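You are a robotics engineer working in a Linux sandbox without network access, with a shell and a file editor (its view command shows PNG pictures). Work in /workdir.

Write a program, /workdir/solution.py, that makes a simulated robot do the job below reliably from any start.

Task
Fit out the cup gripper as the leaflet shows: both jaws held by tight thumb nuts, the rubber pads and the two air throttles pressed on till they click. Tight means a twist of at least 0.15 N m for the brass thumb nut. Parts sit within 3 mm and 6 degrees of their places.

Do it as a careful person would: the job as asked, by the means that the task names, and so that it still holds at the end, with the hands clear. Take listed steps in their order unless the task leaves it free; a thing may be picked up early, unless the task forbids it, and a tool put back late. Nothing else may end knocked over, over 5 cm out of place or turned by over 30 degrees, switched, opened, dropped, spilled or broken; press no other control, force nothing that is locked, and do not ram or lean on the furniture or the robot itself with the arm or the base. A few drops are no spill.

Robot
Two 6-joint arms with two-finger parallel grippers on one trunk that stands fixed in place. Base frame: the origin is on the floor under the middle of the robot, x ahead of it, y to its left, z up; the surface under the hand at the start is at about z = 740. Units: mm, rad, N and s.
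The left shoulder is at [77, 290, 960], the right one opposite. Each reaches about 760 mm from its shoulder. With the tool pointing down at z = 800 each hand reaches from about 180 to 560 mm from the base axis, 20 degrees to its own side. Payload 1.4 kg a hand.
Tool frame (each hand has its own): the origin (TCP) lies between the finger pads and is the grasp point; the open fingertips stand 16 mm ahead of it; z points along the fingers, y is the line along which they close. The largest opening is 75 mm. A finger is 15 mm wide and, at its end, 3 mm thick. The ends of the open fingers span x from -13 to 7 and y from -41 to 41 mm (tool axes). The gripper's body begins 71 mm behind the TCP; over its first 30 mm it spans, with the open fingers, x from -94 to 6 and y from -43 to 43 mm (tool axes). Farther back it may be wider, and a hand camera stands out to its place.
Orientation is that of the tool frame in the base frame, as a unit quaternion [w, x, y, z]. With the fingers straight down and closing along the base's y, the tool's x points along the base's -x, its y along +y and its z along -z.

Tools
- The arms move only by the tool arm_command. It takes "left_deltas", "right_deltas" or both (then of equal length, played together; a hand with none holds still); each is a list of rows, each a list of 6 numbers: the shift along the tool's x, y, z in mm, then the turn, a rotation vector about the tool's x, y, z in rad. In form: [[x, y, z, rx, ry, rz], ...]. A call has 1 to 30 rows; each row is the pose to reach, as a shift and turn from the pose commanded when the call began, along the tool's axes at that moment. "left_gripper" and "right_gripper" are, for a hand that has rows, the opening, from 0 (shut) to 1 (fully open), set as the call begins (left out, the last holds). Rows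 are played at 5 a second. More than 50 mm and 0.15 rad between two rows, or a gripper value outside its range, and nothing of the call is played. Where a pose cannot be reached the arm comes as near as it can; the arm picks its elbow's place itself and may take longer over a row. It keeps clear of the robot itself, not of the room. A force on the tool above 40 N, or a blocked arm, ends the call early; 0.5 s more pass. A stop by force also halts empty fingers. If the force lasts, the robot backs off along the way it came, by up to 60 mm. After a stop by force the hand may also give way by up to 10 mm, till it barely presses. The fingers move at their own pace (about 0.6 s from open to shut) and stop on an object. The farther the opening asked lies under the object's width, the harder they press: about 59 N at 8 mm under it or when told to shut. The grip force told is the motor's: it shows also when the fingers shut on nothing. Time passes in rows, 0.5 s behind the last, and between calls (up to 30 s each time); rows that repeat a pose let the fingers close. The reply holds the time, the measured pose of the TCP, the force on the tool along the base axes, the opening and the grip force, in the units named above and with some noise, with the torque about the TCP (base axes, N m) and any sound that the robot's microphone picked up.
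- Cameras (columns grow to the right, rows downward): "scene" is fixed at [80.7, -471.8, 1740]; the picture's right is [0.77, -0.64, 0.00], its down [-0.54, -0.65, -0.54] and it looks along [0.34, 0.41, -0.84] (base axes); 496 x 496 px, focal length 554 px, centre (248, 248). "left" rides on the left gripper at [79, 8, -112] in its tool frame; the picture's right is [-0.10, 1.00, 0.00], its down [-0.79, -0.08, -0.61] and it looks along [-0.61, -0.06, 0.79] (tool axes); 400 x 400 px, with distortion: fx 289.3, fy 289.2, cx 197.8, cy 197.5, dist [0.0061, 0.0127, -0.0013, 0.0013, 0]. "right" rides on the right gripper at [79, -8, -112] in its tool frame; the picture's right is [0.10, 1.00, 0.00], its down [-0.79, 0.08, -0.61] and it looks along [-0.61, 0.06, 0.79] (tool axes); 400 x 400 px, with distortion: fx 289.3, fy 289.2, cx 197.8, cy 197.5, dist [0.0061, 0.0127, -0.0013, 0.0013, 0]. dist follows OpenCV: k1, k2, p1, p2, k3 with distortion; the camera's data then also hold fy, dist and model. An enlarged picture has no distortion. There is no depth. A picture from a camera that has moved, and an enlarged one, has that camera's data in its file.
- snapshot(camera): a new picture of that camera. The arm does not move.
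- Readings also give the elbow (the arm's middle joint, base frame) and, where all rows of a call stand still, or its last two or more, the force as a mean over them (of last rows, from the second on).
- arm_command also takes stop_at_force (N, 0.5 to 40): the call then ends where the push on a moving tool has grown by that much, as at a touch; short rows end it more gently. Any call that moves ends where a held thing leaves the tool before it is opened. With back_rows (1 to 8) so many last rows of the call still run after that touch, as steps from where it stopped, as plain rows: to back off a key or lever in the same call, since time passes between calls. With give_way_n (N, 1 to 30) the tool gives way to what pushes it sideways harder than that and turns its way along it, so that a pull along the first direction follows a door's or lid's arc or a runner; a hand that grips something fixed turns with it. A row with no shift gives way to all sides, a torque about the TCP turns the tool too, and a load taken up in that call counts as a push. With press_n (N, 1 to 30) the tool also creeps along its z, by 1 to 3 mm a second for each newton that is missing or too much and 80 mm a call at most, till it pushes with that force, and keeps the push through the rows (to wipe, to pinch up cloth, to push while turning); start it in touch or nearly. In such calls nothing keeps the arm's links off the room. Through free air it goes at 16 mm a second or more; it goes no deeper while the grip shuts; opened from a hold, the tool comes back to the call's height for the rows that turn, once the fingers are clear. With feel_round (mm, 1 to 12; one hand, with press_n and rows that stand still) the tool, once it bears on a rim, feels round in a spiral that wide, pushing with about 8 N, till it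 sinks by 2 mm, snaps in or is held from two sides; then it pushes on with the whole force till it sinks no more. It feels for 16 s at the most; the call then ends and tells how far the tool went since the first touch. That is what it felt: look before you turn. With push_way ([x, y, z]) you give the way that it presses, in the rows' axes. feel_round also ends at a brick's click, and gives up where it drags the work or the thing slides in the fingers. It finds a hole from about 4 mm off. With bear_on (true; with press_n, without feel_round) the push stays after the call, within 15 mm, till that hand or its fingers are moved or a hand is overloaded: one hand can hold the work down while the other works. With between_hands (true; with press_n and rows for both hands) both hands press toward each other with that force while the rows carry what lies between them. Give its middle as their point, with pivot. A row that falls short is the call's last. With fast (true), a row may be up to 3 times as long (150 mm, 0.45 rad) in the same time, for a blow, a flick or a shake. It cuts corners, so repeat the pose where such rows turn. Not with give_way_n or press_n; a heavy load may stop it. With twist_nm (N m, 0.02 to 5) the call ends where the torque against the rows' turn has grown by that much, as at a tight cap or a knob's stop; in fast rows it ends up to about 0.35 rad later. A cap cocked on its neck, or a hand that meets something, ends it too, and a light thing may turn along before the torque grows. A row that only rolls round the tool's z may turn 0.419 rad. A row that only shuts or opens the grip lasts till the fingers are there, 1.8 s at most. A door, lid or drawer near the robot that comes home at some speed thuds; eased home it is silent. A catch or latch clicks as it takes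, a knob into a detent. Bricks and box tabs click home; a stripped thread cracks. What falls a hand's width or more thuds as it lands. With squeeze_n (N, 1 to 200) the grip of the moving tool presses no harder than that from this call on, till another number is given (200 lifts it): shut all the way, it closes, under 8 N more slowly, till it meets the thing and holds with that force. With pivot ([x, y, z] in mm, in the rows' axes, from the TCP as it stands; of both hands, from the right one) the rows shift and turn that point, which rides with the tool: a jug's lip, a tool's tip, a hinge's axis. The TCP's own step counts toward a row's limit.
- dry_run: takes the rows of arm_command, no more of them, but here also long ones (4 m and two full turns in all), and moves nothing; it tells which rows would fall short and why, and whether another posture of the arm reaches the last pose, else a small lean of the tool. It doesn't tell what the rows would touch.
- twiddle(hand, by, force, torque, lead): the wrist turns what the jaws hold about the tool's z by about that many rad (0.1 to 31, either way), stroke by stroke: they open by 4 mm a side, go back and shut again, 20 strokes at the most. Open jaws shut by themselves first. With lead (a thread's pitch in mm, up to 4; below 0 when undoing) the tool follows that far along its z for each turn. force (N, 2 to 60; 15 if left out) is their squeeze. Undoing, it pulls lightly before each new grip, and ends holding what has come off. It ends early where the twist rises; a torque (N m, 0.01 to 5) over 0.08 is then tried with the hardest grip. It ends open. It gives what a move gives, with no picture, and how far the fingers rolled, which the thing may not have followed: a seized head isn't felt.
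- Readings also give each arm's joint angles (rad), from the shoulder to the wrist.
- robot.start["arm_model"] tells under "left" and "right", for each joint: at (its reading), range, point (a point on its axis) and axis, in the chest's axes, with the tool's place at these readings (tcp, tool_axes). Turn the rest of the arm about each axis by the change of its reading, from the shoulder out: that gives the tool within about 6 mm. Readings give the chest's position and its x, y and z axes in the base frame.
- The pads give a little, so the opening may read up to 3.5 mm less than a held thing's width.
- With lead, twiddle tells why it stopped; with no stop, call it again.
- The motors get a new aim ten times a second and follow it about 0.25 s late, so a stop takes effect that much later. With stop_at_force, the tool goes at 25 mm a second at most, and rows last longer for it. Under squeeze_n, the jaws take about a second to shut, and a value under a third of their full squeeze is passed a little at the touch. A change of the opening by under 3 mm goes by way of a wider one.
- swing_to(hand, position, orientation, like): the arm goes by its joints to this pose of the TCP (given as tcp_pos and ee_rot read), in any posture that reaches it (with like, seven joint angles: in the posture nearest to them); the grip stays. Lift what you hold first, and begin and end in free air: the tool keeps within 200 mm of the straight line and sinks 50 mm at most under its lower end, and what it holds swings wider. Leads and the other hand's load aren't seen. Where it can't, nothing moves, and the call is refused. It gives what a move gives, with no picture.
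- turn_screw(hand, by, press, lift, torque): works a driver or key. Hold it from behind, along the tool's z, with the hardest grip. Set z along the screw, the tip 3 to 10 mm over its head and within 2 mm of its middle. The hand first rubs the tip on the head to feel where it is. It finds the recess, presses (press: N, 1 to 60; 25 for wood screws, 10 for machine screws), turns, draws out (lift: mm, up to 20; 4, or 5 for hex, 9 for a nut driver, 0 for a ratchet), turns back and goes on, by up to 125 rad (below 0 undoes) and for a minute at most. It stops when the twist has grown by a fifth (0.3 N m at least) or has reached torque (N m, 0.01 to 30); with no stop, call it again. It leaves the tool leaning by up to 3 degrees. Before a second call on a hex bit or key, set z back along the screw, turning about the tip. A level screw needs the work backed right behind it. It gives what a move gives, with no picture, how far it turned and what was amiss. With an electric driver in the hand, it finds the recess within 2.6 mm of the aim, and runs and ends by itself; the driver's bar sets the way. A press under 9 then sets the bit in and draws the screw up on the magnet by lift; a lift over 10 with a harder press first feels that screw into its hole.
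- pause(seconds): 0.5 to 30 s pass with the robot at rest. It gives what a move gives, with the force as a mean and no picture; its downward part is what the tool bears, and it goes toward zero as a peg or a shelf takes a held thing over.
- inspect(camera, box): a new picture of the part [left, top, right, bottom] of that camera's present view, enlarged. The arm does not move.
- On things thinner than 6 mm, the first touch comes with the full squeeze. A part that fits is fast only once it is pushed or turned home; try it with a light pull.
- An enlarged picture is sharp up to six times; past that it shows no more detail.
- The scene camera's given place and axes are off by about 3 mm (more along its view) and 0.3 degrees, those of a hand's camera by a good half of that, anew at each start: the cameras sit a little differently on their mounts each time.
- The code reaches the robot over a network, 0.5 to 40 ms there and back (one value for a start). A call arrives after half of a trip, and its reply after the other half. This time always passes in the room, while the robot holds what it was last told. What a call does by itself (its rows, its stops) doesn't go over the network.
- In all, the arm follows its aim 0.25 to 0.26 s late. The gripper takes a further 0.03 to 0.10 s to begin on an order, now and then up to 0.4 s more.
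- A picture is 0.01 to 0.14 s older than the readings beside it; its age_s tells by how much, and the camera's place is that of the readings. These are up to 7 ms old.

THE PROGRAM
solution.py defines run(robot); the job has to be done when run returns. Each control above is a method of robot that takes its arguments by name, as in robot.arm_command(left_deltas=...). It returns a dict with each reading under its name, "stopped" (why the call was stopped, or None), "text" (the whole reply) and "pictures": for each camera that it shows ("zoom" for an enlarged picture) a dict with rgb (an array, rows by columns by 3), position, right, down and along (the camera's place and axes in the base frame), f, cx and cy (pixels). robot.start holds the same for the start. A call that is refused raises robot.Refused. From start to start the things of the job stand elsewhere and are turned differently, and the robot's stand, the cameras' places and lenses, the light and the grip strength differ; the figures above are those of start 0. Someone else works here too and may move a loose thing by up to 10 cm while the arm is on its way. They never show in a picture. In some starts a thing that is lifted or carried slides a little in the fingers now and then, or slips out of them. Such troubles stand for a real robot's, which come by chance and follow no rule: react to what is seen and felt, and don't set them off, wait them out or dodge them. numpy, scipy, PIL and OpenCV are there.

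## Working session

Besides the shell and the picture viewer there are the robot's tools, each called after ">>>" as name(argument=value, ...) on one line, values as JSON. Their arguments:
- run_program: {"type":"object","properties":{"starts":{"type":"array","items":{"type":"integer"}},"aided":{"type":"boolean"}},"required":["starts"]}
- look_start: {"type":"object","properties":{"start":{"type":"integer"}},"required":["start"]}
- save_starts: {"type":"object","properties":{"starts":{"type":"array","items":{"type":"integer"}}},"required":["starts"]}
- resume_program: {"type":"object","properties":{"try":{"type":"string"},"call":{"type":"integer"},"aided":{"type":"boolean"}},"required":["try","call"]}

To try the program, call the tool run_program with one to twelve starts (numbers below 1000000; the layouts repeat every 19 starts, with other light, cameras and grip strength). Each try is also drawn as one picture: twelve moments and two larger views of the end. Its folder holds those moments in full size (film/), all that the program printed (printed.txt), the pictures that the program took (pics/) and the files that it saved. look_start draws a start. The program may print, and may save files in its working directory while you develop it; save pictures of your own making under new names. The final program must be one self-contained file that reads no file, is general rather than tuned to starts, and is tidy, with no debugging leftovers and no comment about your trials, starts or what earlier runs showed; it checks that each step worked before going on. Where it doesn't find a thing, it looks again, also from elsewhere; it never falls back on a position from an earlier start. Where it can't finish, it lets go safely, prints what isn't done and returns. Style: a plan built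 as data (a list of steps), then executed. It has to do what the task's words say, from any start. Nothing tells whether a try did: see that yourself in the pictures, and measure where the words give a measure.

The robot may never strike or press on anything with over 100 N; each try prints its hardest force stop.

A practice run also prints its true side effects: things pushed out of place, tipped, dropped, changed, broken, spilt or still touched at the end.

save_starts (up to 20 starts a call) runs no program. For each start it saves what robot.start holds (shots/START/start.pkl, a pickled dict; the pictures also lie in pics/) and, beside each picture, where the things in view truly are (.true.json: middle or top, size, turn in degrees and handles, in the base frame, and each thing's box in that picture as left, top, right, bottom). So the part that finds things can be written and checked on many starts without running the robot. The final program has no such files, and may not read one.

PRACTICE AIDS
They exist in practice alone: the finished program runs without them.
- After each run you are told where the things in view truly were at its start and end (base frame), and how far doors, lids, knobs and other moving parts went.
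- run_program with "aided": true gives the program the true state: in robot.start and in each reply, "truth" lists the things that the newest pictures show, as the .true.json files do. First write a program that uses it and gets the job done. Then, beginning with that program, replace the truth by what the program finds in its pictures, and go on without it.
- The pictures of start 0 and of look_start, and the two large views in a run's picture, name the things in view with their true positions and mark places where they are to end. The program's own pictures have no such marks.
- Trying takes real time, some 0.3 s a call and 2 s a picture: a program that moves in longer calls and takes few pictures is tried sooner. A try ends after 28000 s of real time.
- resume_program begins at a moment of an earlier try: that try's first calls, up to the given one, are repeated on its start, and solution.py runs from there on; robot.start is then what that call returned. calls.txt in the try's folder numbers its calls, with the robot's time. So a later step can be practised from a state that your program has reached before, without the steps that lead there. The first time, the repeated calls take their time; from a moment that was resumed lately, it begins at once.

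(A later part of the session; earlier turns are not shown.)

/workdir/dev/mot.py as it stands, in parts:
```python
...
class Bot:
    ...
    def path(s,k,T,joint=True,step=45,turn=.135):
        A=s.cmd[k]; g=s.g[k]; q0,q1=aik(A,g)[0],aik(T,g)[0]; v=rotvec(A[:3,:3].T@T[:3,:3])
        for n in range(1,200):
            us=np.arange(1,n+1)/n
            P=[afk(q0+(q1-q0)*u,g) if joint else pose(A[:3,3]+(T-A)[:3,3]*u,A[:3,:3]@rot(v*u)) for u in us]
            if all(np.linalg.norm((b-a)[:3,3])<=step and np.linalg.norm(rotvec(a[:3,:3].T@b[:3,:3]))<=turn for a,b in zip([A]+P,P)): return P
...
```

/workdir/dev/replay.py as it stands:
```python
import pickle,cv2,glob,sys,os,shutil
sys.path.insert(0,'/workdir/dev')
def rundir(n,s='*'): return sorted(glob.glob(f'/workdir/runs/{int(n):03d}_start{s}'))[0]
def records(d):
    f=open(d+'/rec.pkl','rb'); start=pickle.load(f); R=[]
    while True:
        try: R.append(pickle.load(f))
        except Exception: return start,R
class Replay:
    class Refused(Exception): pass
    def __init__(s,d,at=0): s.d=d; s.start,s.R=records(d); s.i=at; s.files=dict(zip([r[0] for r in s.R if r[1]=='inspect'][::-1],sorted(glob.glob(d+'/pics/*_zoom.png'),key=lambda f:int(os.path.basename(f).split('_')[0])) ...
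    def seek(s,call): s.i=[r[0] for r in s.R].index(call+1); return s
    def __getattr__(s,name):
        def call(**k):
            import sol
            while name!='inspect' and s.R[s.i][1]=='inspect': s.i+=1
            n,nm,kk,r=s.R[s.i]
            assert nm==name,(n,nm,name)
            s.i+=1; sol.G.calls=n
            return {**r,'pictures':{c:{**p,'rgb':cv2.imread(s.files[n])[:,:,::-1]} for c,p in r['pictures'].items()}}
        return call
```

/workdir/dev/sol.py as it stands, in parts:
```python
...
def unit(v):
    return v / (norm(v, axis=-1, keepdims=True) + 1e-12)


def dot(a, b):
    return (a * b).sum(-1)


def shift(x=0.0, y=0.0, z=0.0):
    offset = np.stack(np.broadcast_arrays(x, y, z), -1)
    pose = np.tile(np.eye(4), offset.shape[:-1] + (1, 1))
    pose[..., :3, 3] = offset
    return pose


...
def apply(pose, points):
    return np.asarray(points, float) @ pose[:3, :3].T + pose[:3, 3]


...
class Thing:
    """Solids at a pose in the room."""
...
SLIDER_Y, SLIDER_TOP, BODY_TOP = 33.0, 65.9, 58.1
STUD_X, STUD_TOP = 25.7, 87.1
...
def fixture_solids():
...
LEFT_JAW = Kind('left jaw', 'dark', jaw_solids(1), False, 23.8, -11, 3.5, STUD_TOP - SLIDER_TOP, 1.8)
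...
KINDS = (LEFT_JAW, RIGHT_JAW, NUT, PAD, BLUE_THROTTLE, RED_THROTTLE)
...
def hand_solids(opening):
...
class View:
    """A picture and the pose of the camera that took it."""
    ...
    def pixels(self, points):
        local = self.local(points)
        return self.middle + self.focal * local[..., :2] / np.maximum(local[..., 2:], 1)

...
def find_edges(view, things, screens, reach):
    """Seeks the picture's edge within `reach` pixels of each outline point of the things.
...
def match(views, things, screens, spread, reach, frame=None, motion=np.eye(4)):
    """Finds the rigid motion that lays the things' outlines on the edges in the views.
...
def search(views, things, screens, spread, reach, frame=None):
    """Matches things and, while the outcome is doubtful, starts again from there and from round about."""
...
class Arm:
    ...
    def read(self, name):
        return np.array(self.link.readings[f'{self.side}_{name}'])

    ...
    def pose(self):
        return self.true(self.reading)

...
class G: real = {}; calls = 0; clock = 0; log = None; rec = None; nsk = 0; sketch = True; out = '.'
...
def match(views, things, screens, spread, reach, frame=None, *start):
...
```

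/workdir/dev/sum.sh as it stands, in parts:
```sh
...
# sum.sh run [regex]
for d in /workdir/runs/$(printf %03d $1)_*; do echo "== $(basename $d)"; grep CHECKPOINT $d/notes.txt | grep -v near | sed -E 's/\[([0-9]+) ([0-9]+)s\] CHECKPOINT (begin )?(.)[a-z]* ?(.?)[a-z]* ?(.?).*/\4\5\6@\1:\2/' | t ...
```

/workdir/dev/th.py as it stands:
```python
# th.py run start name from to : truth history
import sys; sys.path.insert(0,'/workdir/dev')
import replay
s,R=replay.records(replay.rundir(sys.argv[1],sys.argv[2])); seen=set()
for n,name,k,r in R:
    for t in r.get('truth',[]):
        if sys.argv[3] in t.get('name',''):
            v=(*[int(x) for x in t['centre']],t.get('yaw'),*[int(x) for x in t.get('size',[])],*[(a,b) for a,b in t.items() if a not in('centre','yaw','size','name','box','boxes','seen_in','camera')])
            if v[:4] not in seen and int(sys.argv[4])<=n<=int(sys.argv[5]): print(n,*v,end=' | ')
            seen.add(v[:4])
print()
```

```bash
cd /workdir && cat > dev/seat.py <<'EOF'
# seat.py runs... : seated offsets and number of lowerings per pressed part
import sys,glob,re
import numpy as np
for run in sys.argv[1:]:
  for d in sorted(glob.glob(f'/workdir/runs/{int(run):03d}_*'),key=lambda d:int(d.split('start')[1])):
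    try: L=open(d+'/notes.txt').read().split('\n')
    except: continue
    out=[];step='';side='';n=0
    for l in L:
        if 'CHECKPOINT begin' in l: step=l.split('begin ')[1]; n=0
        if m:=re.search(r'leg .* (left|right) tilt ([0-9.]+)',l): side=m[1][0]; tilt=float(m[2])
        if re.search(r'lower [-0-9.]+ 3.5 ',l): n+=1
        if 'seated' in l and ('pad' in step or 'thr' in step):
            v=np.array(l.split('seated [')[1].rstrip(']').split(),float)
            out.append(f"{side}{'P' if 'pad' in step else 'T'}{v[0]:5.1f},{v[2]:4.1f} n{n}")
    s=int(d.split('start')[1]); print(f'{s:3d}({s%19:2d})',' | '.join(out))
EOF
python3 dev/seat.py 30 33 36
```

```text
 23( 4) lP  1.2,-1.5 n2 | lP  1.6,-1.5 n1 | lP  1.2,-1.0 n1 | lP  1.1,-1.2 n1 | lT -0.2, 0.1 n1 | lT  0.1,-0.1 n1
 24( 5) lP  1.6,-1.6 n1 | lP  2.0,-1.9 n1 | lP  1.2,-1.2 n1 | lP  1.2,-2.1 n1 | lT -0.2, 0.3 n1 | rT  0.2,-0.1 n1
 32(13) lP  1.1,-1.2 n1 | lP  2.2,-1.9 n3 | lP  1.1,-0.9 n2 | lP  1.4,-1.8 n1 | lT -0.4, 0.3 n1 | rT -0.1, 0.1 n1
 37(18) lP  1.4,-1.4 n1 | lP  2.9,-2.4 n2 | lP  1.7,-1.3 n1 | lP  1.8,-1.9 n1 | lT -0.2, 0.1 n1 | rT -0.1, 0.1 n1
 41( 3) lP  2.0,-1.4 n1 | lP  1.6,-1.1 n1 | lP  0.9,-1.0 n1 | lP  0.6,-1.0 n1 | lT -0.2, 0.1 n1 | rT  0.2, 0.1 n1
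 43( 5) lP  1.2,-1.4 n1 | lP  1.6,-1.9 n1 | lP  0.7,-0.7 n1 | lP  0.8,-1.3 n1 | lT -0.2, 0.2 n1 | rT  0.2,-0.1 n1
 44( 6) lP  0.2,-0.3 n1 | lP -0.1, 0.2 n1 | lP -0.5, 0.5 n2 | lP -1.3, 1.4 n1 | lT -0.3, 0.2 n1 | rT -0.2, 0.1 n1
 45( 7) lP  2.1,-1.6 n1 | lP  2.1,-1.5 n1 | lP  2.3,-1.6 n2 | lP  2.0,-2.2 n1 | lT -0.0, 0.1 n1 | rT -0.2, 0.1 n1
 46( 8) lP  1.6,-1.2 n1 | lP  2.1,-1.7 n1 | lP  1.7,-1.5 n1 | lP  2.5,-1.5 n1 | lT -0.0, 0.1 n1 | rT -0.0, 0.1 n1
 47( 9) rP  0.6,-0.6 n1 | lP  3.4,-1.5 n1 | lP  1.1,-0.9 n1 | lP  1.8,-1.7 n1 | lT -0.1, 0.1 n1 | rT -0.3, 0.2 n1
 49(11) lP  0.9,-0.5 n1 | lP -0.1, 0.1 n1 | lP  0.4,-0.3 n1 | lP -0.7, 0.5 n1 | rT -0.1, 0.2 n1 | rT -0.0, 0.0 n1
 50(12) lP  0.7,-1.0 n1 | lP  1.1,-1.4 n1 | lP  0.3,-0.5 n4 | lP  0.5,-0.3 n2 | lT -0.2, 0.2 n1 | rT -0.1, 0.1 n1
 59( 2) lP  0.6,-0.9 n1 | lP  1.5,-1.6 n1 | lP  0.3,-0.3 n1 | lP  0.3,-0.5 n2 | lT  0.1,-0.1 n1 | lT -0.2, 0.2 n1
 60( 3) lP  3.0,-1.6 n1 | lP  2.0,-1.6 n1 | lP  1.4,-1.2 n1 | lP  0.7,-1.1 n1 | lT  0.2,-0.1 n1 | rT  0.8,-0.1 n1
 61( 4) lP  0.8,-1.0 n1 | lP  0.0,-0.2 n1 | lP  0.6,-0.8 n1 | lP  0.3,-1.0 n1 | lT -0.3, 0.2 n1 | lT -0.7, 0.5 n1
 63( 6) lP  0.9,-1.0 n1 | lP  0.8,-0.9 n1 | lP  0.4,-0.6 n1 | lP  0.4,-0.8 n1 | lT -0.5, 0.3 n1 | rT -0.1, 0.2 n1
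 64( 7) lP  1.9,-1.6 n2 | lP  2.6,-1.7 n3 | lP  1.7,-1.4 n3 | lP  1.5,-1.8 n1 | lT  0.1,-0.0 n1 | rT  0.0,-0.1 n1
 66( 9) 
 67(10) lP  0.9,-0.9 n1 | lP  1.7,-1.5 n1 | lP  0.2,-0.2 n1 | lP  0.1,-0.7 n1 | lT  0.1,-0.0 n1 | rT -0.2,-0.1 n1
 79( 3) lP  2.2,-1.3 n2 | lP  2.3,-1.8 n2 | lP  1.7,-1.4 n2 | lP  1.7,-2.0 n3 | lT -0.4, 0.2 n1 | rT -0.2, 0.1 n1
 98( 3) lP  2.2,-1.2 n2 | lP  2.4,-1.6 n2 | lP  2.3,-1.7 n1 | lP  2.3,-2.2 n2 | lT -0.2, 0.1 n1 | rT  0.1, 0.1 n1
117( 3) lP  2.7,-1.5 n2 | lP  2.3,-0.8 n2 | lP  0.6,-0.5 n1 | lP  0.2,-0.3 n1 | lT -0.1, 0.1 n1 | rT -0.1, 0.1 n1
123( 9) rP  0.6,-0.8 n1 | rP  0.9,-1.6 n1 | lP  2.3,-1.7 n2 | lP  2.4,-2.6 n2 | lT -0.2, 0.2 n1 | rT -0.3, 0.3 n1
125(11) lP  1.0,-0.6 n1 | lP  0.0,-0.1 n1 | lP  0.8,-0.6 n1 | lP  0.5,-0.8 n1 | rT  0.1, 0.1 n1 | rT  0.0, 0.0 n1
132(18) lP  1.2,-1.4 n1 | lP  3.2,-2.9 n5 | lP  2.1,-1.8 n2 | lP  2.4,-2.5 n3 | lT -0.2, 0.3 n1 | rT -0.3, 0.2 n1
133( 0) lP  1.7,-1.7 n1 | lP  2.0,-2.2 n3 | lP  1.6,-1.3 n2 | lP  2.1,-2.7 n2 | lT -0.1, 0.1 n1 | rT  0.1, 0.0 n1
134( 1) lP  0.8,-0.8 n1 | lP  1.0,-0.9 n1 | lP  0.6,-0.7 n1 | lP  0.4,-0.7 n1 | lT -0.2, 0.2 n1 | rT  0.4,-0.1 n1
135( 2) lP  0.2,-0.6 n1 | lP  0.6,-1.1 n1 | lP -0.0, 0.1 n1 | lP -0.4, 0.3 n1 | lT  0.1, 0.0 n1 | lT -0.1, 1.8 n1
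136( 3) lP  1.8,-1.2 n1 | lP  2.7,-1.8 n2 | lP  2.2,-1.6 n1 | lP  2.3,-2.2 n2 | lT -0.1, 0.1 n1 | rT  0.2, 1.3 n1 | rT  0.3,-0.1 n1 | rT  0.1, 0.0 n1
137( 4) lP  0.8,-1.1 n1 | lP  0.4,-0.9 n1 | lP  0.7,-0.8 n1 | lP  0.3,-0.9 n1 | lT  0.0, 0.0 n1 | lT  0.0, 0.0 n1
138( 5) lP  2.0,-1.8 n1 | lP  2.1,-2.0 n1 | lP  2.2,-1.8 n1 | lP  2.0,-2.8 n1 | lT -0.4, 0.4 n1 | rT  0.1,-0.0 n1
```

```bash
cd /workdir && cat dev/sk.py; ls runs/036_start123/sk | awk -F_ '$1==462||$1==513||$1==541||$1==529||$1==481' | tr '\n' ' '
```

```text
#!/usr/bin/env python3
# sk.py ncol size item... ; item = run:start:call[:k] (sketch) or run:start:pCALL (plain picture)
import sys,glob,cv2,numpy as np
sys.path.insert(0,'/workdir/dev')
from util import mont
from replay import rundir,Replay
ims=[];lab=[]
for it in sys.argv[3:]:
    r,s,cs,*k=it.split(':'); d='/tmp' if r=='t' else rundir(r,s)
    for c in cs.split(','):
        if c[0]=='p':
            FL=Replay(d).files; a,_,b=c[1:].partition('-')
            for n in range(int(a),int(b or a)+1):
                for f in [f for k_,f in FL.items() if k_==n]: ims.append((255*(cv2.imread(f)[::-1,::-1,::-1]/255.)**.75).astype(np.uint8)); lab.append(f'{s}:{n}')
        else:
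            F=sorted(glob.glob(f'{d}/sk/{int(c):04d}_*.jpg'))
            for f in ([F[int(k[0])]] if k else F):
                im=cv2.imread(f)[:,:,::-1]
                for j in range(im.shape[1]//600): ims.append(im[:,600*j:600*j+600]); lab.append('')
mont(ims,int(sys.argv[1]),int(sys.argv[2]),'/tmp/a.png',lab); print(len(ims))
0462_0326.jpg 0462_0327.jpg 0481_0334.jpg 0481_0335.jpg 0513_0356.jpg 0513_0357.jpg 0529_0366.jpg 0529_0367.jpg 0529_0368.jpg 0541_0375.jpg 0541_0376.jpg 
```

```bash
cd /workdir && grep -h "seated" runs/036_start135/notes.txt | cut -c1-70; python3 dev/sk.py 3 530 36:123:462,513,541,529,481:1 36:135:$(grep seated runs/036_start135/notes.txt | sed -n 6p | sed -E 's/\[([0-9]+) .*/\1/'):1
```

```text
[103 138s] seated [-0.07  0.14 -0.41  0.81  3.51 -0.85]
[127 171s] seated [ 0.27 -0.08 -0.53 -1.62  3.55  1.82]
[406 721s] seated [ 0.21 -0.05 -0.57  0.24  4.5  -0.33]
[433 761s] seated [ 0.58 -0.18 -1.07  8.1  22.4  -0.19]
[459 794s] seated [-0.02 -0.08  0.13 -6.45  2.66  0.23]
[483 830s] seated [-0.4   0.1   0.35 -1.18  2.39  0.01]
[515 880s] seated [ 0.08 -0.08  0.02 -5.89 -1.58 -0.01]
[544 928s] seated [-0.11 -0.06  1.76  1.35 -2.03  0.04]
11
```

View /tmp/a.png

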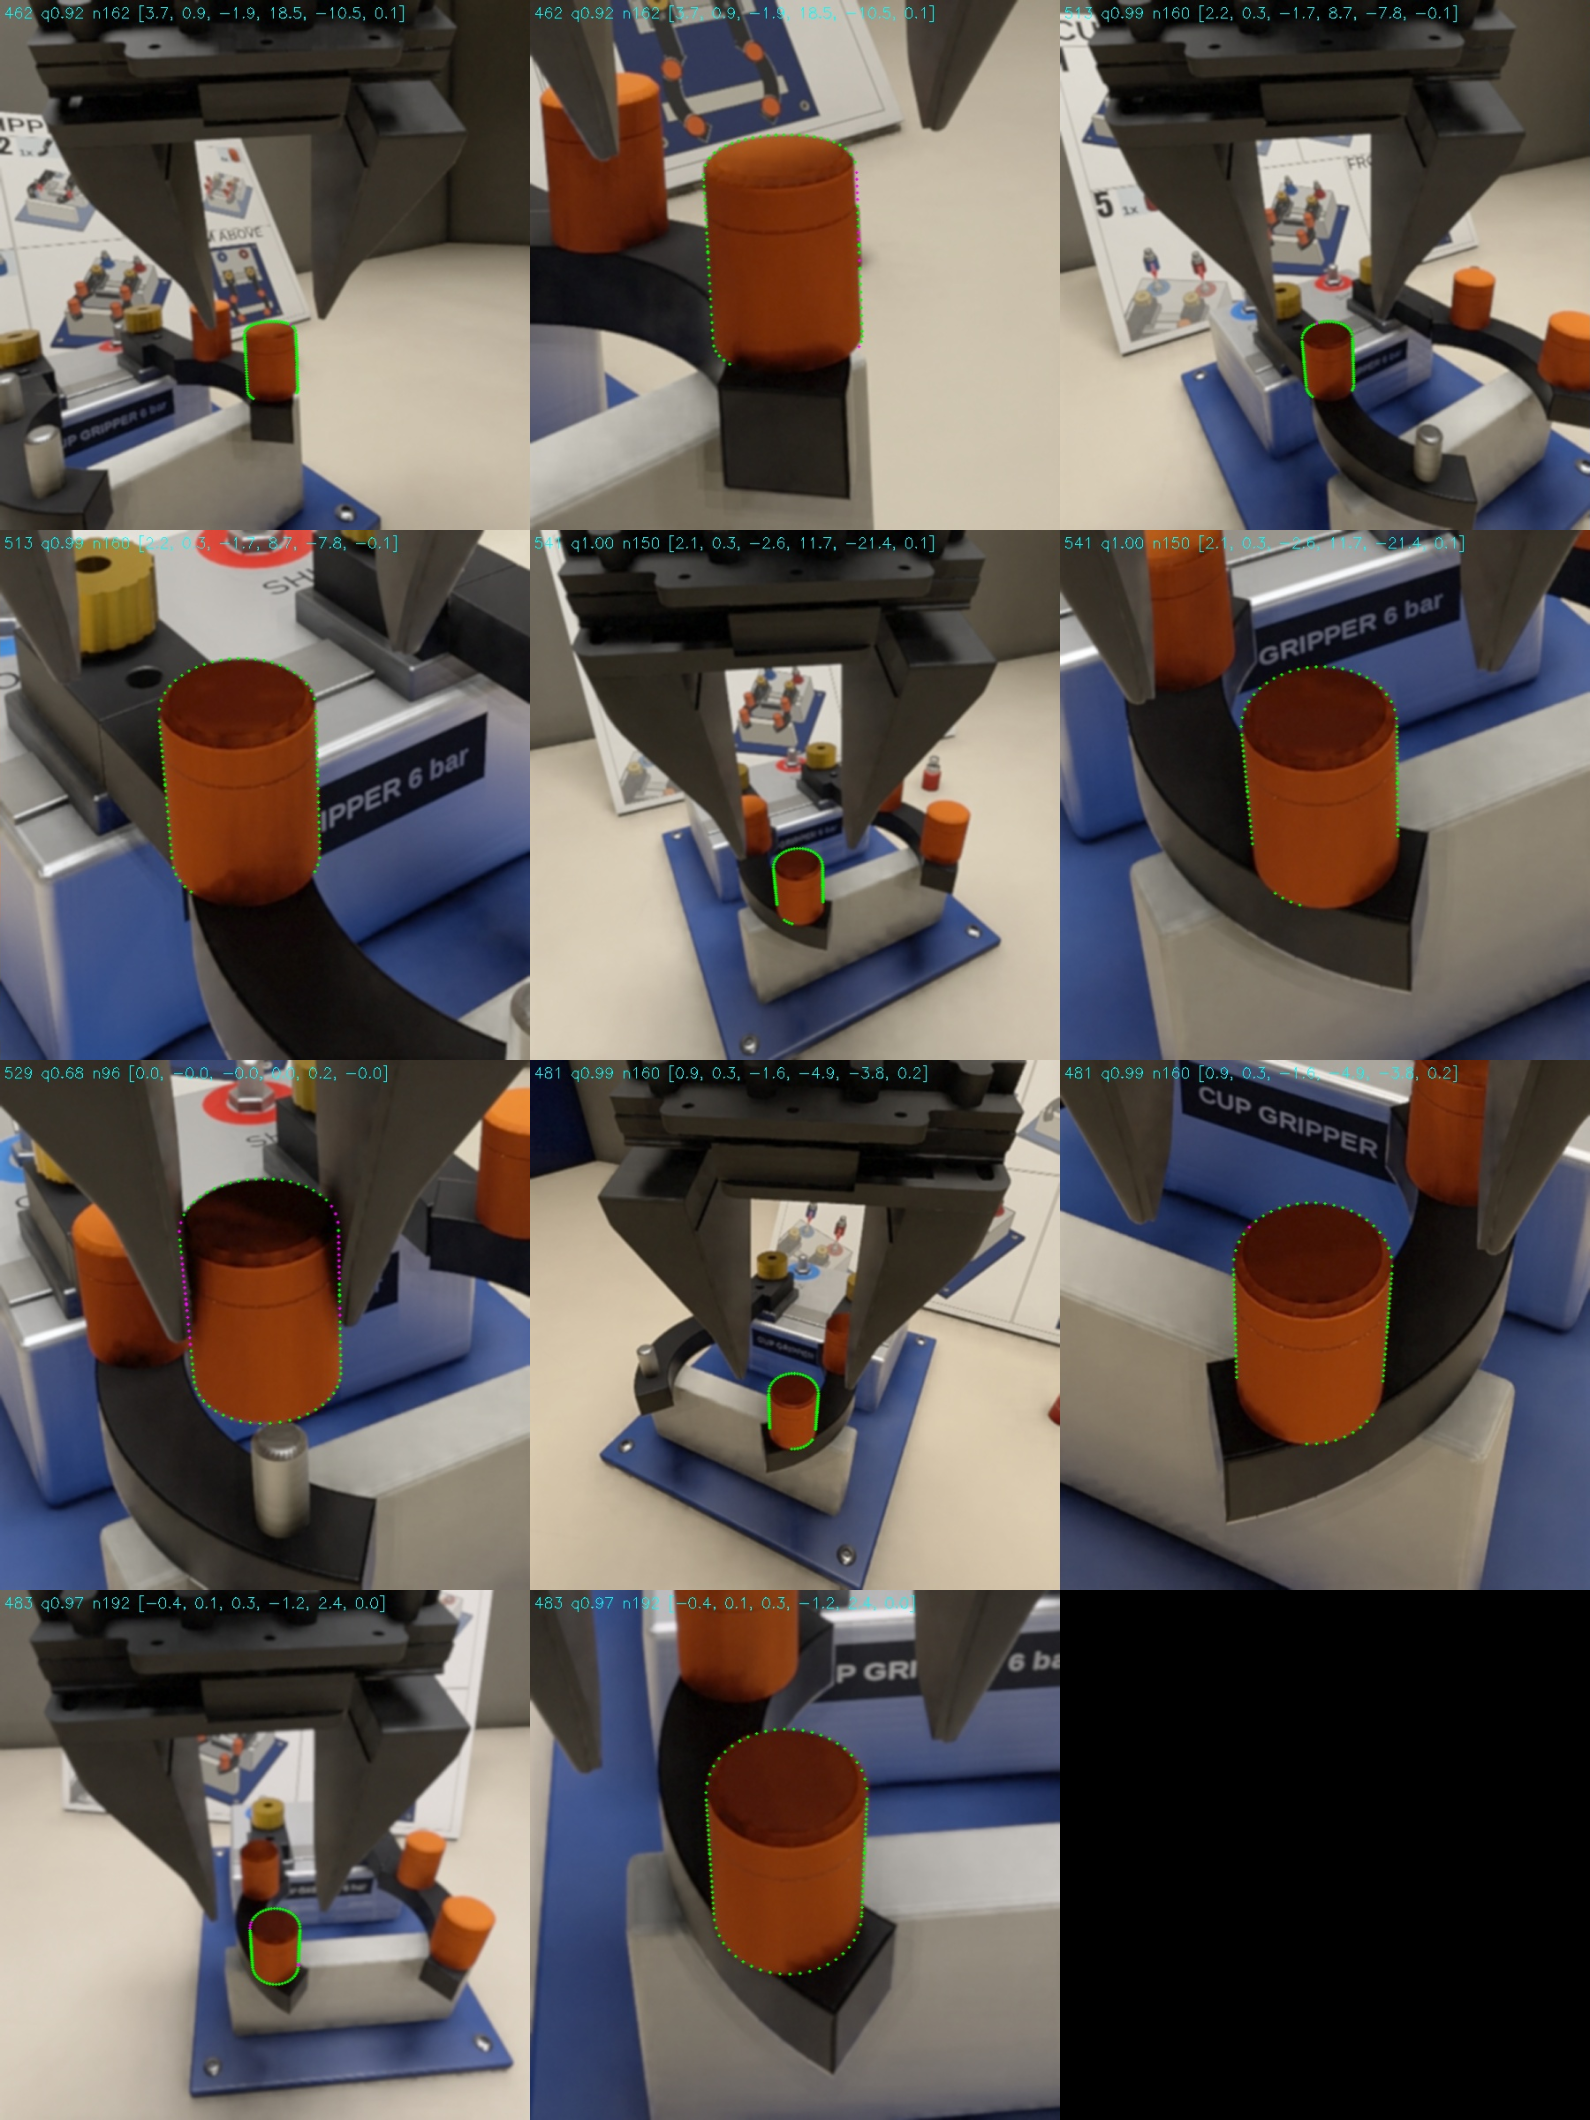

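```bash
cd /workdir && python3 dev/th.py 36 135 'red air' 535 549; tail -12 runs/036_start135/notes.txt | cut -c1-150; cat dev/replay.py; sed -n 60,242p src/a_geometry.py
```

```text
536 638 39 833 -68.0 18 18 35 ('tilt', 0) ('foot_top_z', [816.0, 851.0]) | 539 640 37 820 -68.0 18 18 35 ('tilt', 0) ('foot_top_z', [802.0, 837.0]) | 
[535 914s] held 0.591 0.539 [-0.   -0.01  0.03 -0.    0.1  -0.  ]
[535 914s] sight [-1.26  2.57 15.24  1.9   9.04  3.46] F [10.3 -4.4  0.2]
[538 918s] bearings 0.7 599 [-0.12  0.2   0.1 ] [ 1.39  1.03 -1.25]
[538 918s] held 0.591 0.574 [-0.01 -0.    0.   -0.01  0.13  0.01]
[538 918s] sight [-2.29  1.95 13.53  1.37 13.72  0.88] F [ 2.  -0.3  0. ]
[539 924s] HEARD snap
[539 924s] lower 3.0 3.5 [-2.31 -1.95 -2.92 -4.65 11.51 -5.15] F [-7.3  4.5  0.3]
[540 925s] eased [-1.39 -0.84 -2.33 -4.9  11.58 -5.14] F [-4.5  2.1  0.9]
[544 928s] bearings 0.67 507 [-0.    0.01 -5.03] [ 6.3  10.78  1.8 ]
[544 928s] seated [-0.11 -0.06  1.76  1.35 -2.03  0.04]
[544 928s] CHECKPOINT end
[549 938s] cpu 96.041 {'arm_command': 1053, 'swing_to': 1, 'inspect': 185}
import pickle,cv2,glob,sys,os,shutil
sys.path.insert(0,'/workdir/dev')
def rundir(n,s='*'): return sorted(glob.glob(f'/workdir/runs/{int(n):03d}_start{s}'))[0]
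def records(d):
    f=open(d+'/rec.pkl','rb'); start=pickle.load(f); R=[]
    while True:
        try: R.append(pickle.load(f))
        except Exception: return start,R
class Replay:
    class Refused(Exception): pass
    def __init__(s,d,at=0): s.d=d; s.start,s.R=records(d); s.i=at; s.files=dict(zip([r[0] for r in s.R if r[1]=='inspect'][::-1],sorted(glob.glob(d+'/pics/*_zoom.png'),key=lambda f:int(os.path.basename(f).split('_')[0]))[::-1]))
    def seek(s,call): s.i=[r[0] for r in s.R].index(call+1); return s
    def __getattr__(s,name):
        def call(**k):
            import sol
            while name!='inspect' and s.R[s.i][1]=='inspect': s.i+=1
            n,nm,kk,r=s.R[s.i]
            assert nm==name,(n,nm,name)
            s.i+=1; sol.G.calls=n
            return {**r,'pictures':{c:{**p,'rgb':cv2.imread(s.files[n])[:,:,::-1]} for c,p in r['pictures'].items()}}
        return call
def make_pose(position, rotation):
    pose = shift(*position)
    pose[:3, :3] = rotation.as_matrix()
    return pose


def from_row(row):
    """The pose of a shift and a rotation vector."""
    return make_pose(row[:3], Rotation.from_rotvec(row[3:]))


def to_row(pose):
    return np.concatenate([pose[..., :3, 3], Rotation.from_matrix(pose[..., :3, :3]).as_rotvec()], -1)


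def apply(pose, points):
    return np.asarray(points, float) @ pose[:3, :3].T + pose[:3, 3]


def heading(pose):
    return np.arctan2(pose[1, 0], pose[0, 0])


def lean(pose):
    """The angle between a pose's z axis and the upright."""
    return np.arccos(np.clip(pose[2, 2], -1, 1))


# ---------------------------------------------------------------- solids

def silhouette(points, tangent, face, other_face, bevel, eye):
    """Outline points of rounded edges, their outward normals, and which of them show as outline."""
    sight = unit(points - eye)
    normal = unit(np.cross(tangent, sight))
    normal *= np.sign(dot(normal, face + other_face))[:, None]
    return points + bevel * normal, normal, dot(face, sight) * dot(other_face, sight) < 0


class Prism:
    """A convex solid between two polygons. Without a colour it only hides and blocks.

    `marks` tells how many outline points the edges get: of the top, the sides and the foot.
    """

    def __init__(self, top, foot, colour=None, marks=(8, 4, 8), bevel=0.0):
        top, foot = np.array(top, float), np.array(foot, float)
        self.colour, self.bevel, self.corners = colour, bevel, np.vstack([top, foot])
        self.planes = np.unique(ConvexHull(self.corners).equations.round(6), axis=0)
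        face = unit(np.cross(np.roll(top, -1, 0) - top, foot - top))
        face *= np.sign(dot(top - self.corners.mean(0), face))[:, None]
        before, up = np.roll(face, 1, 0), np.tile(UP, (len(top), 1))
        inward = -bevel * (face + before) / (1 + dot(face, before))[:, None]
        top, foot = top + inward - bevel * up, foot + inward + bevel * up
        counts = np.concatenate([np.broadcast_to(m, len(top)) for m in marks])
        edge = np.repeat(np.arange(len(counts)), counts)
        along = np.concatenate([(np.arange(n) + 0.5) / max(n, 1) for n in counts])
        start = np.vstack([top, foot, foot])[edge]
        end = np.vstack([np.roll(top, -1, 0), top, np.roll(foot, -1, 0)])[edge]
        self.edges = (start + (end - start) * along[:, None], unit(end - start),
                      np.vstack([face] * 3)[edge], np.vstack([up, before, -up])[edge])

    def outline(self, eye):
        return silhouette(*self.edges, self.bevel, eye)

    def hides(self, eye, points, slack):
        rate = (points - eye) @ self.planes[:, :3].T + 1e-9
        cut = -(self.planes[:, :3] @ eye + self.planes[:, 3] + slack) / rate
        return np.where(rate < 0, cut, 0).max(1).clip(0) < np.where(rate > 0, cut, 1).min(1).clip(None, 1)

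    def distance(self, points):
        return (points @ self.planes[:, :3].T + self.planes[:, 3]).max(1)


def slab(polygon, z0, z1, *args, **kwargs):
    return Prism([(*p, z1) for p in polygon], [(*p, z0) for p in polygon], *args, **kwargs)


def box(x0, x1, y0, y1, *args, **kwargs):
    return slab([(x0, y0), (x1, y0), (x1, y1), (x0, y1)], *args, **kwargs)


class Drum:
    """An upright cylinder. `shows` names its outlines: top, sides, foot, or a whole
    circle that shows from above (ring) or from below (bore)."""

    def __init__(self, x, y, radius, z0, z1, colour=None, shows='top sides', marks=16, bevel=0.0):
        self.axis, self.radius, self.z0, self.z1 = np.array([x, y], float), radius, z0, z1
        self.colour, self.shows, self.bevel = colour, shows, bevel
        angle = (np.arange(marks) + 0.5) * 2 * np.pi / marks
        self.spokes = np.c_[np.cos(angle), np.sin(angle), np.zeros(marks)]
        self.corners = np.vstack([(x, y, z) + radius * self.spokes[::marks // 8] for z in (z0, z1)])

    def outline(self, eye):
        ring, tangent = (self.radius - self.bevel) * self.spokes, np.cross(UP, self.spokes)
        low, high = np.r_[self.axis, self.z0 + self.bevel], np.r_[self.axis, self.z1 - self.bevel]
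        found = []
        if self.shows in ('ring', 'bore'):
            found.append(silhouette(high + ring, tangent, self.spokes, self.spokes, 0, eye)[:2]
                         + (np.full(len(ring), self.shows == 'ring' or unit(eye)[Z] < -0.15),))
        if 'top' in self.shows:
            found.append(silhouette(high + ring, tangent, self.spokes, UP, self.bevel, eye))
        if 'foot' in self.shows:
            found.append(silhouette(low + ring, tangent, self.spokes, -UP, self.bevel, eye))
        if 'sides' in self.shows:
            dx, dy = eye[:2] - self.axis
            count = len(ring) // 4
            line = low + (high - low) * ((np.arange(count) + 0.5) / count)[:, None]
            for side in (1, -1):
                angle = np.arctan2(dy, dx) + side * np.arccos(min(1, self.radius / np.hypot(dx, dy)))
                normal = np.tile([np.cos(angle), np.sin(angle), 0], (count, 1))
                found.append((line + self.radius * normal, normal, np.full(count, np.hypot(dx, dy) > self.radius)))
        return [np.concatenate(column) for column in zip(*found)]

    def hides(self, eye, points, slack):
        if self.z1 - self.z0 <= 2 * slack:
            return np.zeros(len(points), bool)
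        ray, start = points - eye + 1e-9, eye[:2] - self.axis
        a, b = dot(ray[:, :2], ray[:, :2]), ray[:, :2] @ start
        root = np.sqrt(np.maximum(b * b - a * (start @ start - (self.radius - slack) ** 2), 0))
        cuts = np.sort([(z - eye[2]) / ray[:, 2] for z in (self.z0 + slack, self.z1 - slack)], 0)
        return np.maximum((-b - root) / a, cuts[0]).clip(0) < np.minimum((root - b) / a, cuts[1]).clip(None, 1)

    def distance(self, points):
        return np.maximum(norm(points[:, :2] - self.axis, axis=1) - self.radius,
                          np.maximum(points[:, 2] - self.z1, self.z0 - points[:, 2]))


class Thing:
    """Solids at a pose in the room."""

    def __init__(self, solids, pose, kind=None):
        self.solids, self.pose, self.kind = solids, pose, kind
        self.corners = np.vstack([solid.corners for solid in solids])
        self.middle = (self.corners.min(0) + self.corners.max(0)) / 2
        self.radius = norm(self.corners - self.middle, axis=1).max()

    @property
    def centre(self):
        return apply(self.pose, self.middle)

    @property
    def points(self):
        return apply(self.pose, self.corners)

    @property
    def height(self):
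        return np.ptp(self.points[:, Z])

    def outline(self, eye):
        """Outline points that show against the rest of the thing, their normals and colours."""
        eye = apply(inv(self.pose), eye)
        found = []
        for index, solid in enumerate(self.solids):
            if solid.colour:
                points, normals, shows = solid.outline(eye)
                found.append((points[shows], normals[shows], np.full(shows.sum(), index)))
        points, normals, owner = (np.concatenate(column) for column in zip(*found))
        colours = np.array([solid.colour or '' for solid in self.solids])[owner]
        beyond, free = 2 * (points + 0.8 * normals) - eye, np.ones(len(points), bool)
        for index, solid in enumerate(self.solids):
            alike = (colours == solid.colour) & (colours != 'any')
            free &= ~solid.hides(eye, np.where(alike[:, None], beyond, points), 0.6) | (owner == index)
        return apply(self.pose, points[free]), normals[free] @ self.pose[:3, :3].T, colours[free]

    def hides(self, eye, points, slack=0.0):
        hidden = norm(np.cross(unit(points - eye), self.centre - eye), axis=1) < self.radius - slack
        if hidden.any():
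            back = inv(self.pose)
            eye, points = apply(back, eye), apply(back, points[hidden])
            hidden[hidden] = np.any([solid.hides(eye, points, slack) for solid in self.solids], 0)
        return hidden

    def distance(self, points, enough=40.0):
        """How far points (in an array of any shape) are from the thing, told up to `enough`."""
        result = np.full(points.shape[:-1], enough)
        low, high = self.points.min(0) - enough, self.points.max(0) + enough
        near = ((points > low) & (points < high)).all(-1)
        if near.any():
            local = apply(inv(self.pose), points[near])
            result[near] = np.min([solid.distance(local) for solid in self.solids], 0).clip(None, enough)
        return result
```

```bash
cd /workdir && cat > dev/padsize.py <<'EOF'
import sys,glob,pickle,cv2,numpy as np
sys.path.insert(0,'/workdir/dev')
import sol; from sol import *
from replay import Replay
sol.G.sketch=False; sol.G.out='/tmp'
def load(d):
    f=open(d+'/matches.pkl','rb'); M=[]
    while True:
        try: M.append(pickle.load(f))
        except Exception: return M
def thing(n,p):
    k=next((k for k in KINDS if k.name==n),None)
    return Thing(k.solids if k else fixture_solids() if n=='fixture' else hand_solids(n),p,k)
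def views(m,F):
    V=[]
    for c,f,mid,ax,eye in m['views']:
        P=np.eye(4);P[:3,:3]=ax;P[:3,3]=eye
        V.append(View(dict(rgb=cv2.imread(F[c])[:,:,::-1],f=f,cx=mid[0]+.5,cy=mid[1]+.5),P))
    return V
if __name__=='__main__':
  D=[d for r in (30,33,36) for d in glob.glob(f'/workdir/runs/{r:03d}_*')]
  for d in sorted(D,key=lambda d:int(d.split('start')[1])%19):
    s=int(d.split('start')[1]); R=Replay(d); out=[]
    for m in load(d):
        if 'leave' in m['by'] and 'measure' in m['by'] and m['things'][0][0]=='rubber pad':
            v=views(m,R.files)[1]; t=thing(*m['things'][0]); sc=v.focal/norm(t.centre-v.eye)
            sh=apply(m['m'][0],t.centre)-t.centre; ray=unit(t.centre-v.eye); t.pose=shift(*(sh-ray*(sh@ray)))@t.pose
            P,n,pl,w=find_edges(v,[t],[thing(*m['screens'][0])],0.8*sc); r=(pl-dot(v.pixels(P),n))/sc; z=apply(inv(t.pose),P)[:,2]
            L=(z>1)&(z<23)&(n[:,0]>0);Rr=(z>1)&(z<23)&(n[:,0]<0);T=(z>24)&(abs(n[:,1])>.7);Ft=(z<.5)&(abs(n[:,1])>.7)
            md=lambda k: np.median(r[k&(w>.15)]) if (k&(w>.15)).any() else np.nan
            out.append(f'{md(L)+md(Rr):5.2f} {md(T)+md(Ft):5.2f}')
    g=[float(l.split()[3]) for l in open(d+'/notes.txt').read().split('begin right inner pad')[-1].split('begin blue')[0].split('\n') if 'gripped' in l]
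    sz={tuple(t['size']) for r in R.R for t in r[3].get('truth',[]) if 'pad' in t['name'] and t.get('tilt')==0}
    print(f'{s:3d}({s%19:2d})',' | '.join(out),np.round(np.mean(g),1),sz)
EOF
python3 dev/padsize.py 2>&1 | cut -c1-200
```

```text
133( 0) -0.28 -0.44 | -0.42 -0.58 | -0.27 -0.48 | -0.43 -0.71 18.4 {(20.0, 20.0, 25.0)}
134( 1) -0.11 -0.22 | -0.17 -0.28 | -0.15 -0.16 | -0.12 -0.26 18.3 {(20.0, 20.0, 25.0)}
 59( 2) -0.14 -0.18 | -0.32 -0.42 | -0.06 -0.14 | -0.08 -0.11 18.3 {(20.0, 20.0, 25.0)}
135( 2) -0.06 -0.08 | -0.18 -0.02 | -0.01  0.03 |  0.06  0.10 18.2 {(20.0, 20.0, 25.0)}
 41( 3) -0.40 -0.48 | -0.27 -0.43 | -0.11 -0.34 | -0.16 -0.28 18.2 {(20.0, 20.0, 25.0)}
 98( 3) -0.36 -0.42 | -0.39 -0.57 | -0.35 -0.58 | -0.41 -0.62 18.2 {(20.0, 20.0, 25.0)}
 60( 3) -0.42 -0.57 | -0.31 -0.56 | -0.22 -0.36 | -0.17 -0.28 18.3 {(20.0, 20.0, 25.0)}
 79( 3) -0.36 -0.44 | -0.38 -0.63 | -0.30 -0.48 | -0.31 -0.56 18.3 {(20.0, 20.0, 25.0)}
117( 3) -0.46 -0.49 | -0.33 -0.51 | -0.06 -0.17 | -0.10 -0.07 18.3 {(20.0, 20.0, 25.0)}
136( 3) -0.30 -0.39 | -0.43 -0.73 | -0.37 -0.60 | -0.43 -0.69 18.0 {(20.0, 20.0, 25.0)}
 23( 4) -0.23 -0.36 | -0.28 -0.43 | -0.22 -0.27 | -0.21 -0.38 18.6 {(20.0, 20.0, 25.0)}
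 61( 4) -0.16 -0.26 |  0.10 -0.24 | -0.10 -0.18 | -0.15 -0.20 18.4 {(20.0, 20.0, 25.0)}
137( 4) -0.18 -0.26 |  0.07 -0.26 | -0.13 -0.24 | -0.11 -0.21 18.2 {(20.0, 20.0, 25.0)}
 24( 5) -0.28 -0.45 | -0.36 -0.58 | -0.22 -0.38 | -0.31 -0.52 18.2 {(20.0, 20.0, 25.0)}
 43( 5) -0.21 -0.37 | -0.31 -0.54 | -0.11 -0.26 | -0.19 -0.36 18.4 {(20.0, 20.0, 25.0)}
138( 5) -0.33 -0.52 | -0.40 -0.63 | -0.37 -0.62 | -0.44 -0.78 18.3 {(20.0, 20.0, 25.0)}
 44( 6) -0.05 -0.03 |  0.02  0.09 |  0.14  0.13 |  0.24  0.36 18.2 {(20.0, 20.0, 25.0)}
 63( 6) -0.18 -0.23 | -0.17 -0.26 | -0.09 -0.15 | -0.13 -0.20 18.2 {(20.0, 20.0, 25.0)}
 45( 7) -0.41 -0.45 | -0.31 -0.55 | -0.33 -0.63 | -0.39 -0.55 18.3 {(20.0, 20.0, 25.0)}
 64( 7) -0.37 -0.43 | -0.41 -0.69 | -0.28 -0.56 | -0.30 -0.52 18.2 {(20.0, 20.0, 25.0)}
 46( 8) -0.24 -0.39 | -0.35 -0.59 | -0.28 -0.52 | -0.39 -0.56 18.4 {(20.0, 20.0, 25.0)}
 47( 9) -0.07 -0.22 | -0.51 -0.80 | -0.19 -0.35 | -0.35 -0.52 18.4 {(20.0, 20.0, 25.0)}
 66( 9)  23.1 {(20.0, 20.0, 25.0)}
123( 9) -0.16 -0.26 | -0.67 -0.79 | -0.23 -0.42 | -0.34 -0.68 | -0.44 -0.78 18.2 {(20.0, 20.0, 25.0)}
 67(10) -0.19 -0.20 | -0.30 -0.45 | -0.08 -0.08 | -0.10 -0.00 18.2 {(20.0, 20.0, 25.0)}
 49(11) -0.23 -0.16 |  0.01  0.04 | -0.02 -0.15 |  0.06  0.29 18.4 {(20.0, 20.0, 25.0)}
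125(11) -0.19 -0.19 | -0.01 -0.01 | -0.15 -0.22 | -0.14 -0.18 18.5 {(20.0, 20.0, 25.0)}
 50(12) -0.13 -0.23 | -0.20 -0.40 | -0.09 -0.10 | -0.10 -0.16 18.2 {(20.0, 20.0, 25.0)}
 32(13) -0.18 -0.32 | -0.37 -0.64 | -0.22 -0.40 | -0.31 -0.46 18.3 {(20.0, 20.0, 25.0)}
 37(18) -0.29 -0.37 | -0.51 -0.87 | -0.29 -0.49 | -0.34 -0.57 18.2 {(20.0, 20.0, 25.0)}
132(18) -0.24 -0.33 | -0.54 -0.91 | -0.36 -0.67 | -0.43 -0.77 18.4 {(20.0, 20.0, 25.0)}
```

```bash
cd /workdir && cat > dev/padsize2.py <<'EOF'
import sys; sys.path.insert(0,'/workdir/dev')
from padsize import *
from multiprocessing import Pool
def one(d):
    s=int(d.split('start')[1]); R=Replay(d); out=[]; M=load(d)
    for i,m in enumerate(M):
        if 'leave' in m['by'] and 'measure' in m['by'] and m['things'][0][0]=='rubber pad':
            b=M[i-1]; V=views(m,R.files); T=[thing(*t) for t in b['things']]; S=[thing(*m['screens'][0])]
            pad=thing(*m['things'][0]); ray=unit(pad.centre-V[0].eye); sp=(3,3,3,.006,.006,.006)
            def f(TT,SS):
                r=match(V,TT,SS,sp,2,shift(*pad.centre)); return f'{(apply(r.motion,pad.centre)-pad.centre)@ray:4.1f}q{r.quality*100:.0f}'
            jaws=[t for t in T if t.kind and 'jaw' in t.kind.name]
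            nom=[Thing(t.solids,T[0].pose@shift(STUD_X,SLIDER_Y*(1 if t.kind is LEFT_JAW else -1),SLIDER_TOP)) for t in jaws]
            out.append(f"P{(apply(m['m'][0],pad.centre)-pad.centre)@ray:4.1f} F{f(T[:1],S+T[1:]+[pad])} J{f(jaws,S+[t for t in T if t not in jaws]+[pad])} N{f(T[:1]+nom,S+[t for t in T[1:] if t not in jaws]+[pad])}")
    return f'{s:3d}({s%19:2d}) '+' | '.join(out[:4])
if __name__=='__main__':
    D=sorted([d for r in (33,36) for d in glob.glob(f'/workdir/runs/{r:03d}_*')],key=lambda d:int(d.split('start')[1])%19)
    for l in Pool(6).map(one,D): print(l)
EOF
OMP_NUM_THREADS=1 python3 dev/padsize2.py 2>&1 | cut -c1-200
```

```text
133( 0) P 2.4 F-0.1q90 J-0.5q78 N 1.4q83 | P 2.9 F 1.3q94 J-0.6q77 N 1.9q83 | P 2.0 F 1.0q87 J 1.5q83 N 1.6q81 | P 3.3 F 1.5q95 J 0.3q81 N 1.8q91
134( 1) P 1.1 F-0.5q97 J-0.1q84 N-0.1q87 | P 1.2 F 0.2q91 J-0.1q88 N-0.2q87 | P 1.0 F-0.3q92 J 0.6q88 N-0.2q83 | P 0.7 F-0.3q96 J 0.4q94 N-0.7q89
 59( 2) P 1.1 F-0.3q91 J-1.3q84 N-0.3q90 | P 2.2 F 0.4q97 J-0.4q85 N 0.8q88 | P 0.4 F 0.0q94 J 0.8q73 N 0.1q79 | P 0.5 F 0.0q81 J 0.5q91 N 0.1q83
135( 2) P 0.6 F-0.4q89 J-0.3q86 N-0.5q81 | P 1.4 F-0.1q93 J 0.3q83 N-0.2q84 | P-0.1 F-0.5q83 J 0.7q72 N-0.2q73 | P-0.5 F-1.2q87 J-0.1q88 N-1.6q84
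 98( 3) P 2.4 F 0.5q95 J-0.9q84 N 0.8q92 | P 2.9 F 1.4q93 J-0.9q79 N 1.9q88 | P 2.8 F 1.4q94 J 2.1q86 N 2.2q88 | P 3.1 F 1.9q93 J 0.3q89 N 1.9q85
 60( 3) P 3.4 F 0.8q88 J 0.5q78 N 1.1q83 | P 2.4 F 1.0q94 J-0.1q78 N 1.0q81 | P 1.6 F 1.1q86 J 1.4q86 N 0.7q80 | P 1.2 F 0.9q94 J 1.4q79 N 0.5q87
 79( 3) P 2.5 F-0.1q91 J-0.8q80 N 0.3q88 | P 2.8 F 1.3q87 J-0.9q77 N 1.5q82 | P 2.2 F 1.3q91 J 1.8q87 N 1.4q85 | P 2.5 F 1.3q94 J 0.3q88 N 1.4q93
117( 3) P 3.1 F-0.2q90 J-0.2q82 N 0.7q88 | P 2.2 F 0.4q89 J-2.1q72 N 0.4q83 | P 0.8 F 0.0q87 J 0.8q84 N 0.1q83 | P 0.3 F-0.5q94 J-1.3q85 N-0.4q89
136( 3) P 2.1 F 0.6q91 J-1.3q73 N 0.1q84 | P 3.1 F 1.7q97 J-1.1q75 N 2.3q88 | P 2.7 F 1.8q89 J 2.1q82 N 2.0q79 | P 3.1 F 2.0q97 J 0.7q85 N 2.1q93
 61( 4) P 1.3 F 0.1q91 J-0.2q78 N 0.0q85 | P-0.1 F-0.0q90 J 0.3q91 N 0.2q89 | P 1.0 F-0.5q92 J 0.7q74 N-0.1q80 | P 1.0 F-0.6q92 J 0.2q95 N-0.5q92
137( 4) P 1.3 F 0.2q87 J-0.1q85 N 0.1q85 | P 0.9 F 0.1q93 J 0.4q89 N 0.0q86 | P 1.0 F-0.3q85 J 0.7q73 N-0.0q77 | P 1.0 F-0.3q89 J 0.4q93 N-0.5q90
138( 5) P 2.7 F 0.4q91 J-0.3q74 N 1.4q89 | P 2.9 F 1.4q96 J-0.9q75 N 1.7q88 | P 2.7 F 1.6q95 J 1.9q76 N 2.0q84 | P 3.3 F 1.8q92 J-0.2q86 N 1.9q92
 63( 6) P 1.4 F-0.3q92 J-0.0q89 N 0.1q89 | P 1.2 F-0.5q95 J-0.4q86 N-0.2q86 | P 0.7 F-0.5q91 J 0.7q89 N-0.1q86 | P 0.8 F-0.6q92 J 0.1q92 N-0.3q90
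 64( 7) P 2.6 F 0.1q96 J-0.7q79 N 0.9q90 | P 3.1 F 1.6q95 J-0.9q79 N 1.4q92 | P 2.2 F 1.7q88 J 1.7q84 N 1.8q82 | P 2.2 F 1.5q95 J-0.7q86 N 1.5q92
 66( 9) 
123( 9) P 1.0 F 0.3q87 J 0.6q77 N 0.6q76 | P 4.1 F 3.1q93 J 1.0q84 N 3.9q89 | P 1.8 F 0.4q97 J-1.3q90 N 0.5q92 | P 2.8 F 2.5q93 J 2.0q83 N 2.4q82
 67(10) P 1.4 F-1.3q78 J-0.7q88 N-0.8q87 | P 2.2 F 0.3q97 J-0.4q81 N 0.5q84 | P 0.4 F-0.4q83 J 0.6q89 N-0.3q76 | P 0.7 F-0.9q100 J 0.8q88 N-0.5q92
125(11) P 1.2 F-1.3q94 J 0.3q95 N-0.4q92 | P 0.1 F-1.4q99 J 0.0q95 N-0.2q92 | P 1.0 F-0.6q92 J 1.2q87 N-0.0q82 | P 0.9 F-0.9q96 J 0.5q89 N-0.7q91
132(18) P 1.8 F 0.7q86 J-2.3q71 N-0.3q86 | P 4.2 F 2.4q95 J-0.7q82 N 2.3q90 | P 2.7 F 2.6q83 J 2.7q81 N 3.0q77 | P 3.3 F 2.9q97 J 0.1q86 N 2.9q88
```

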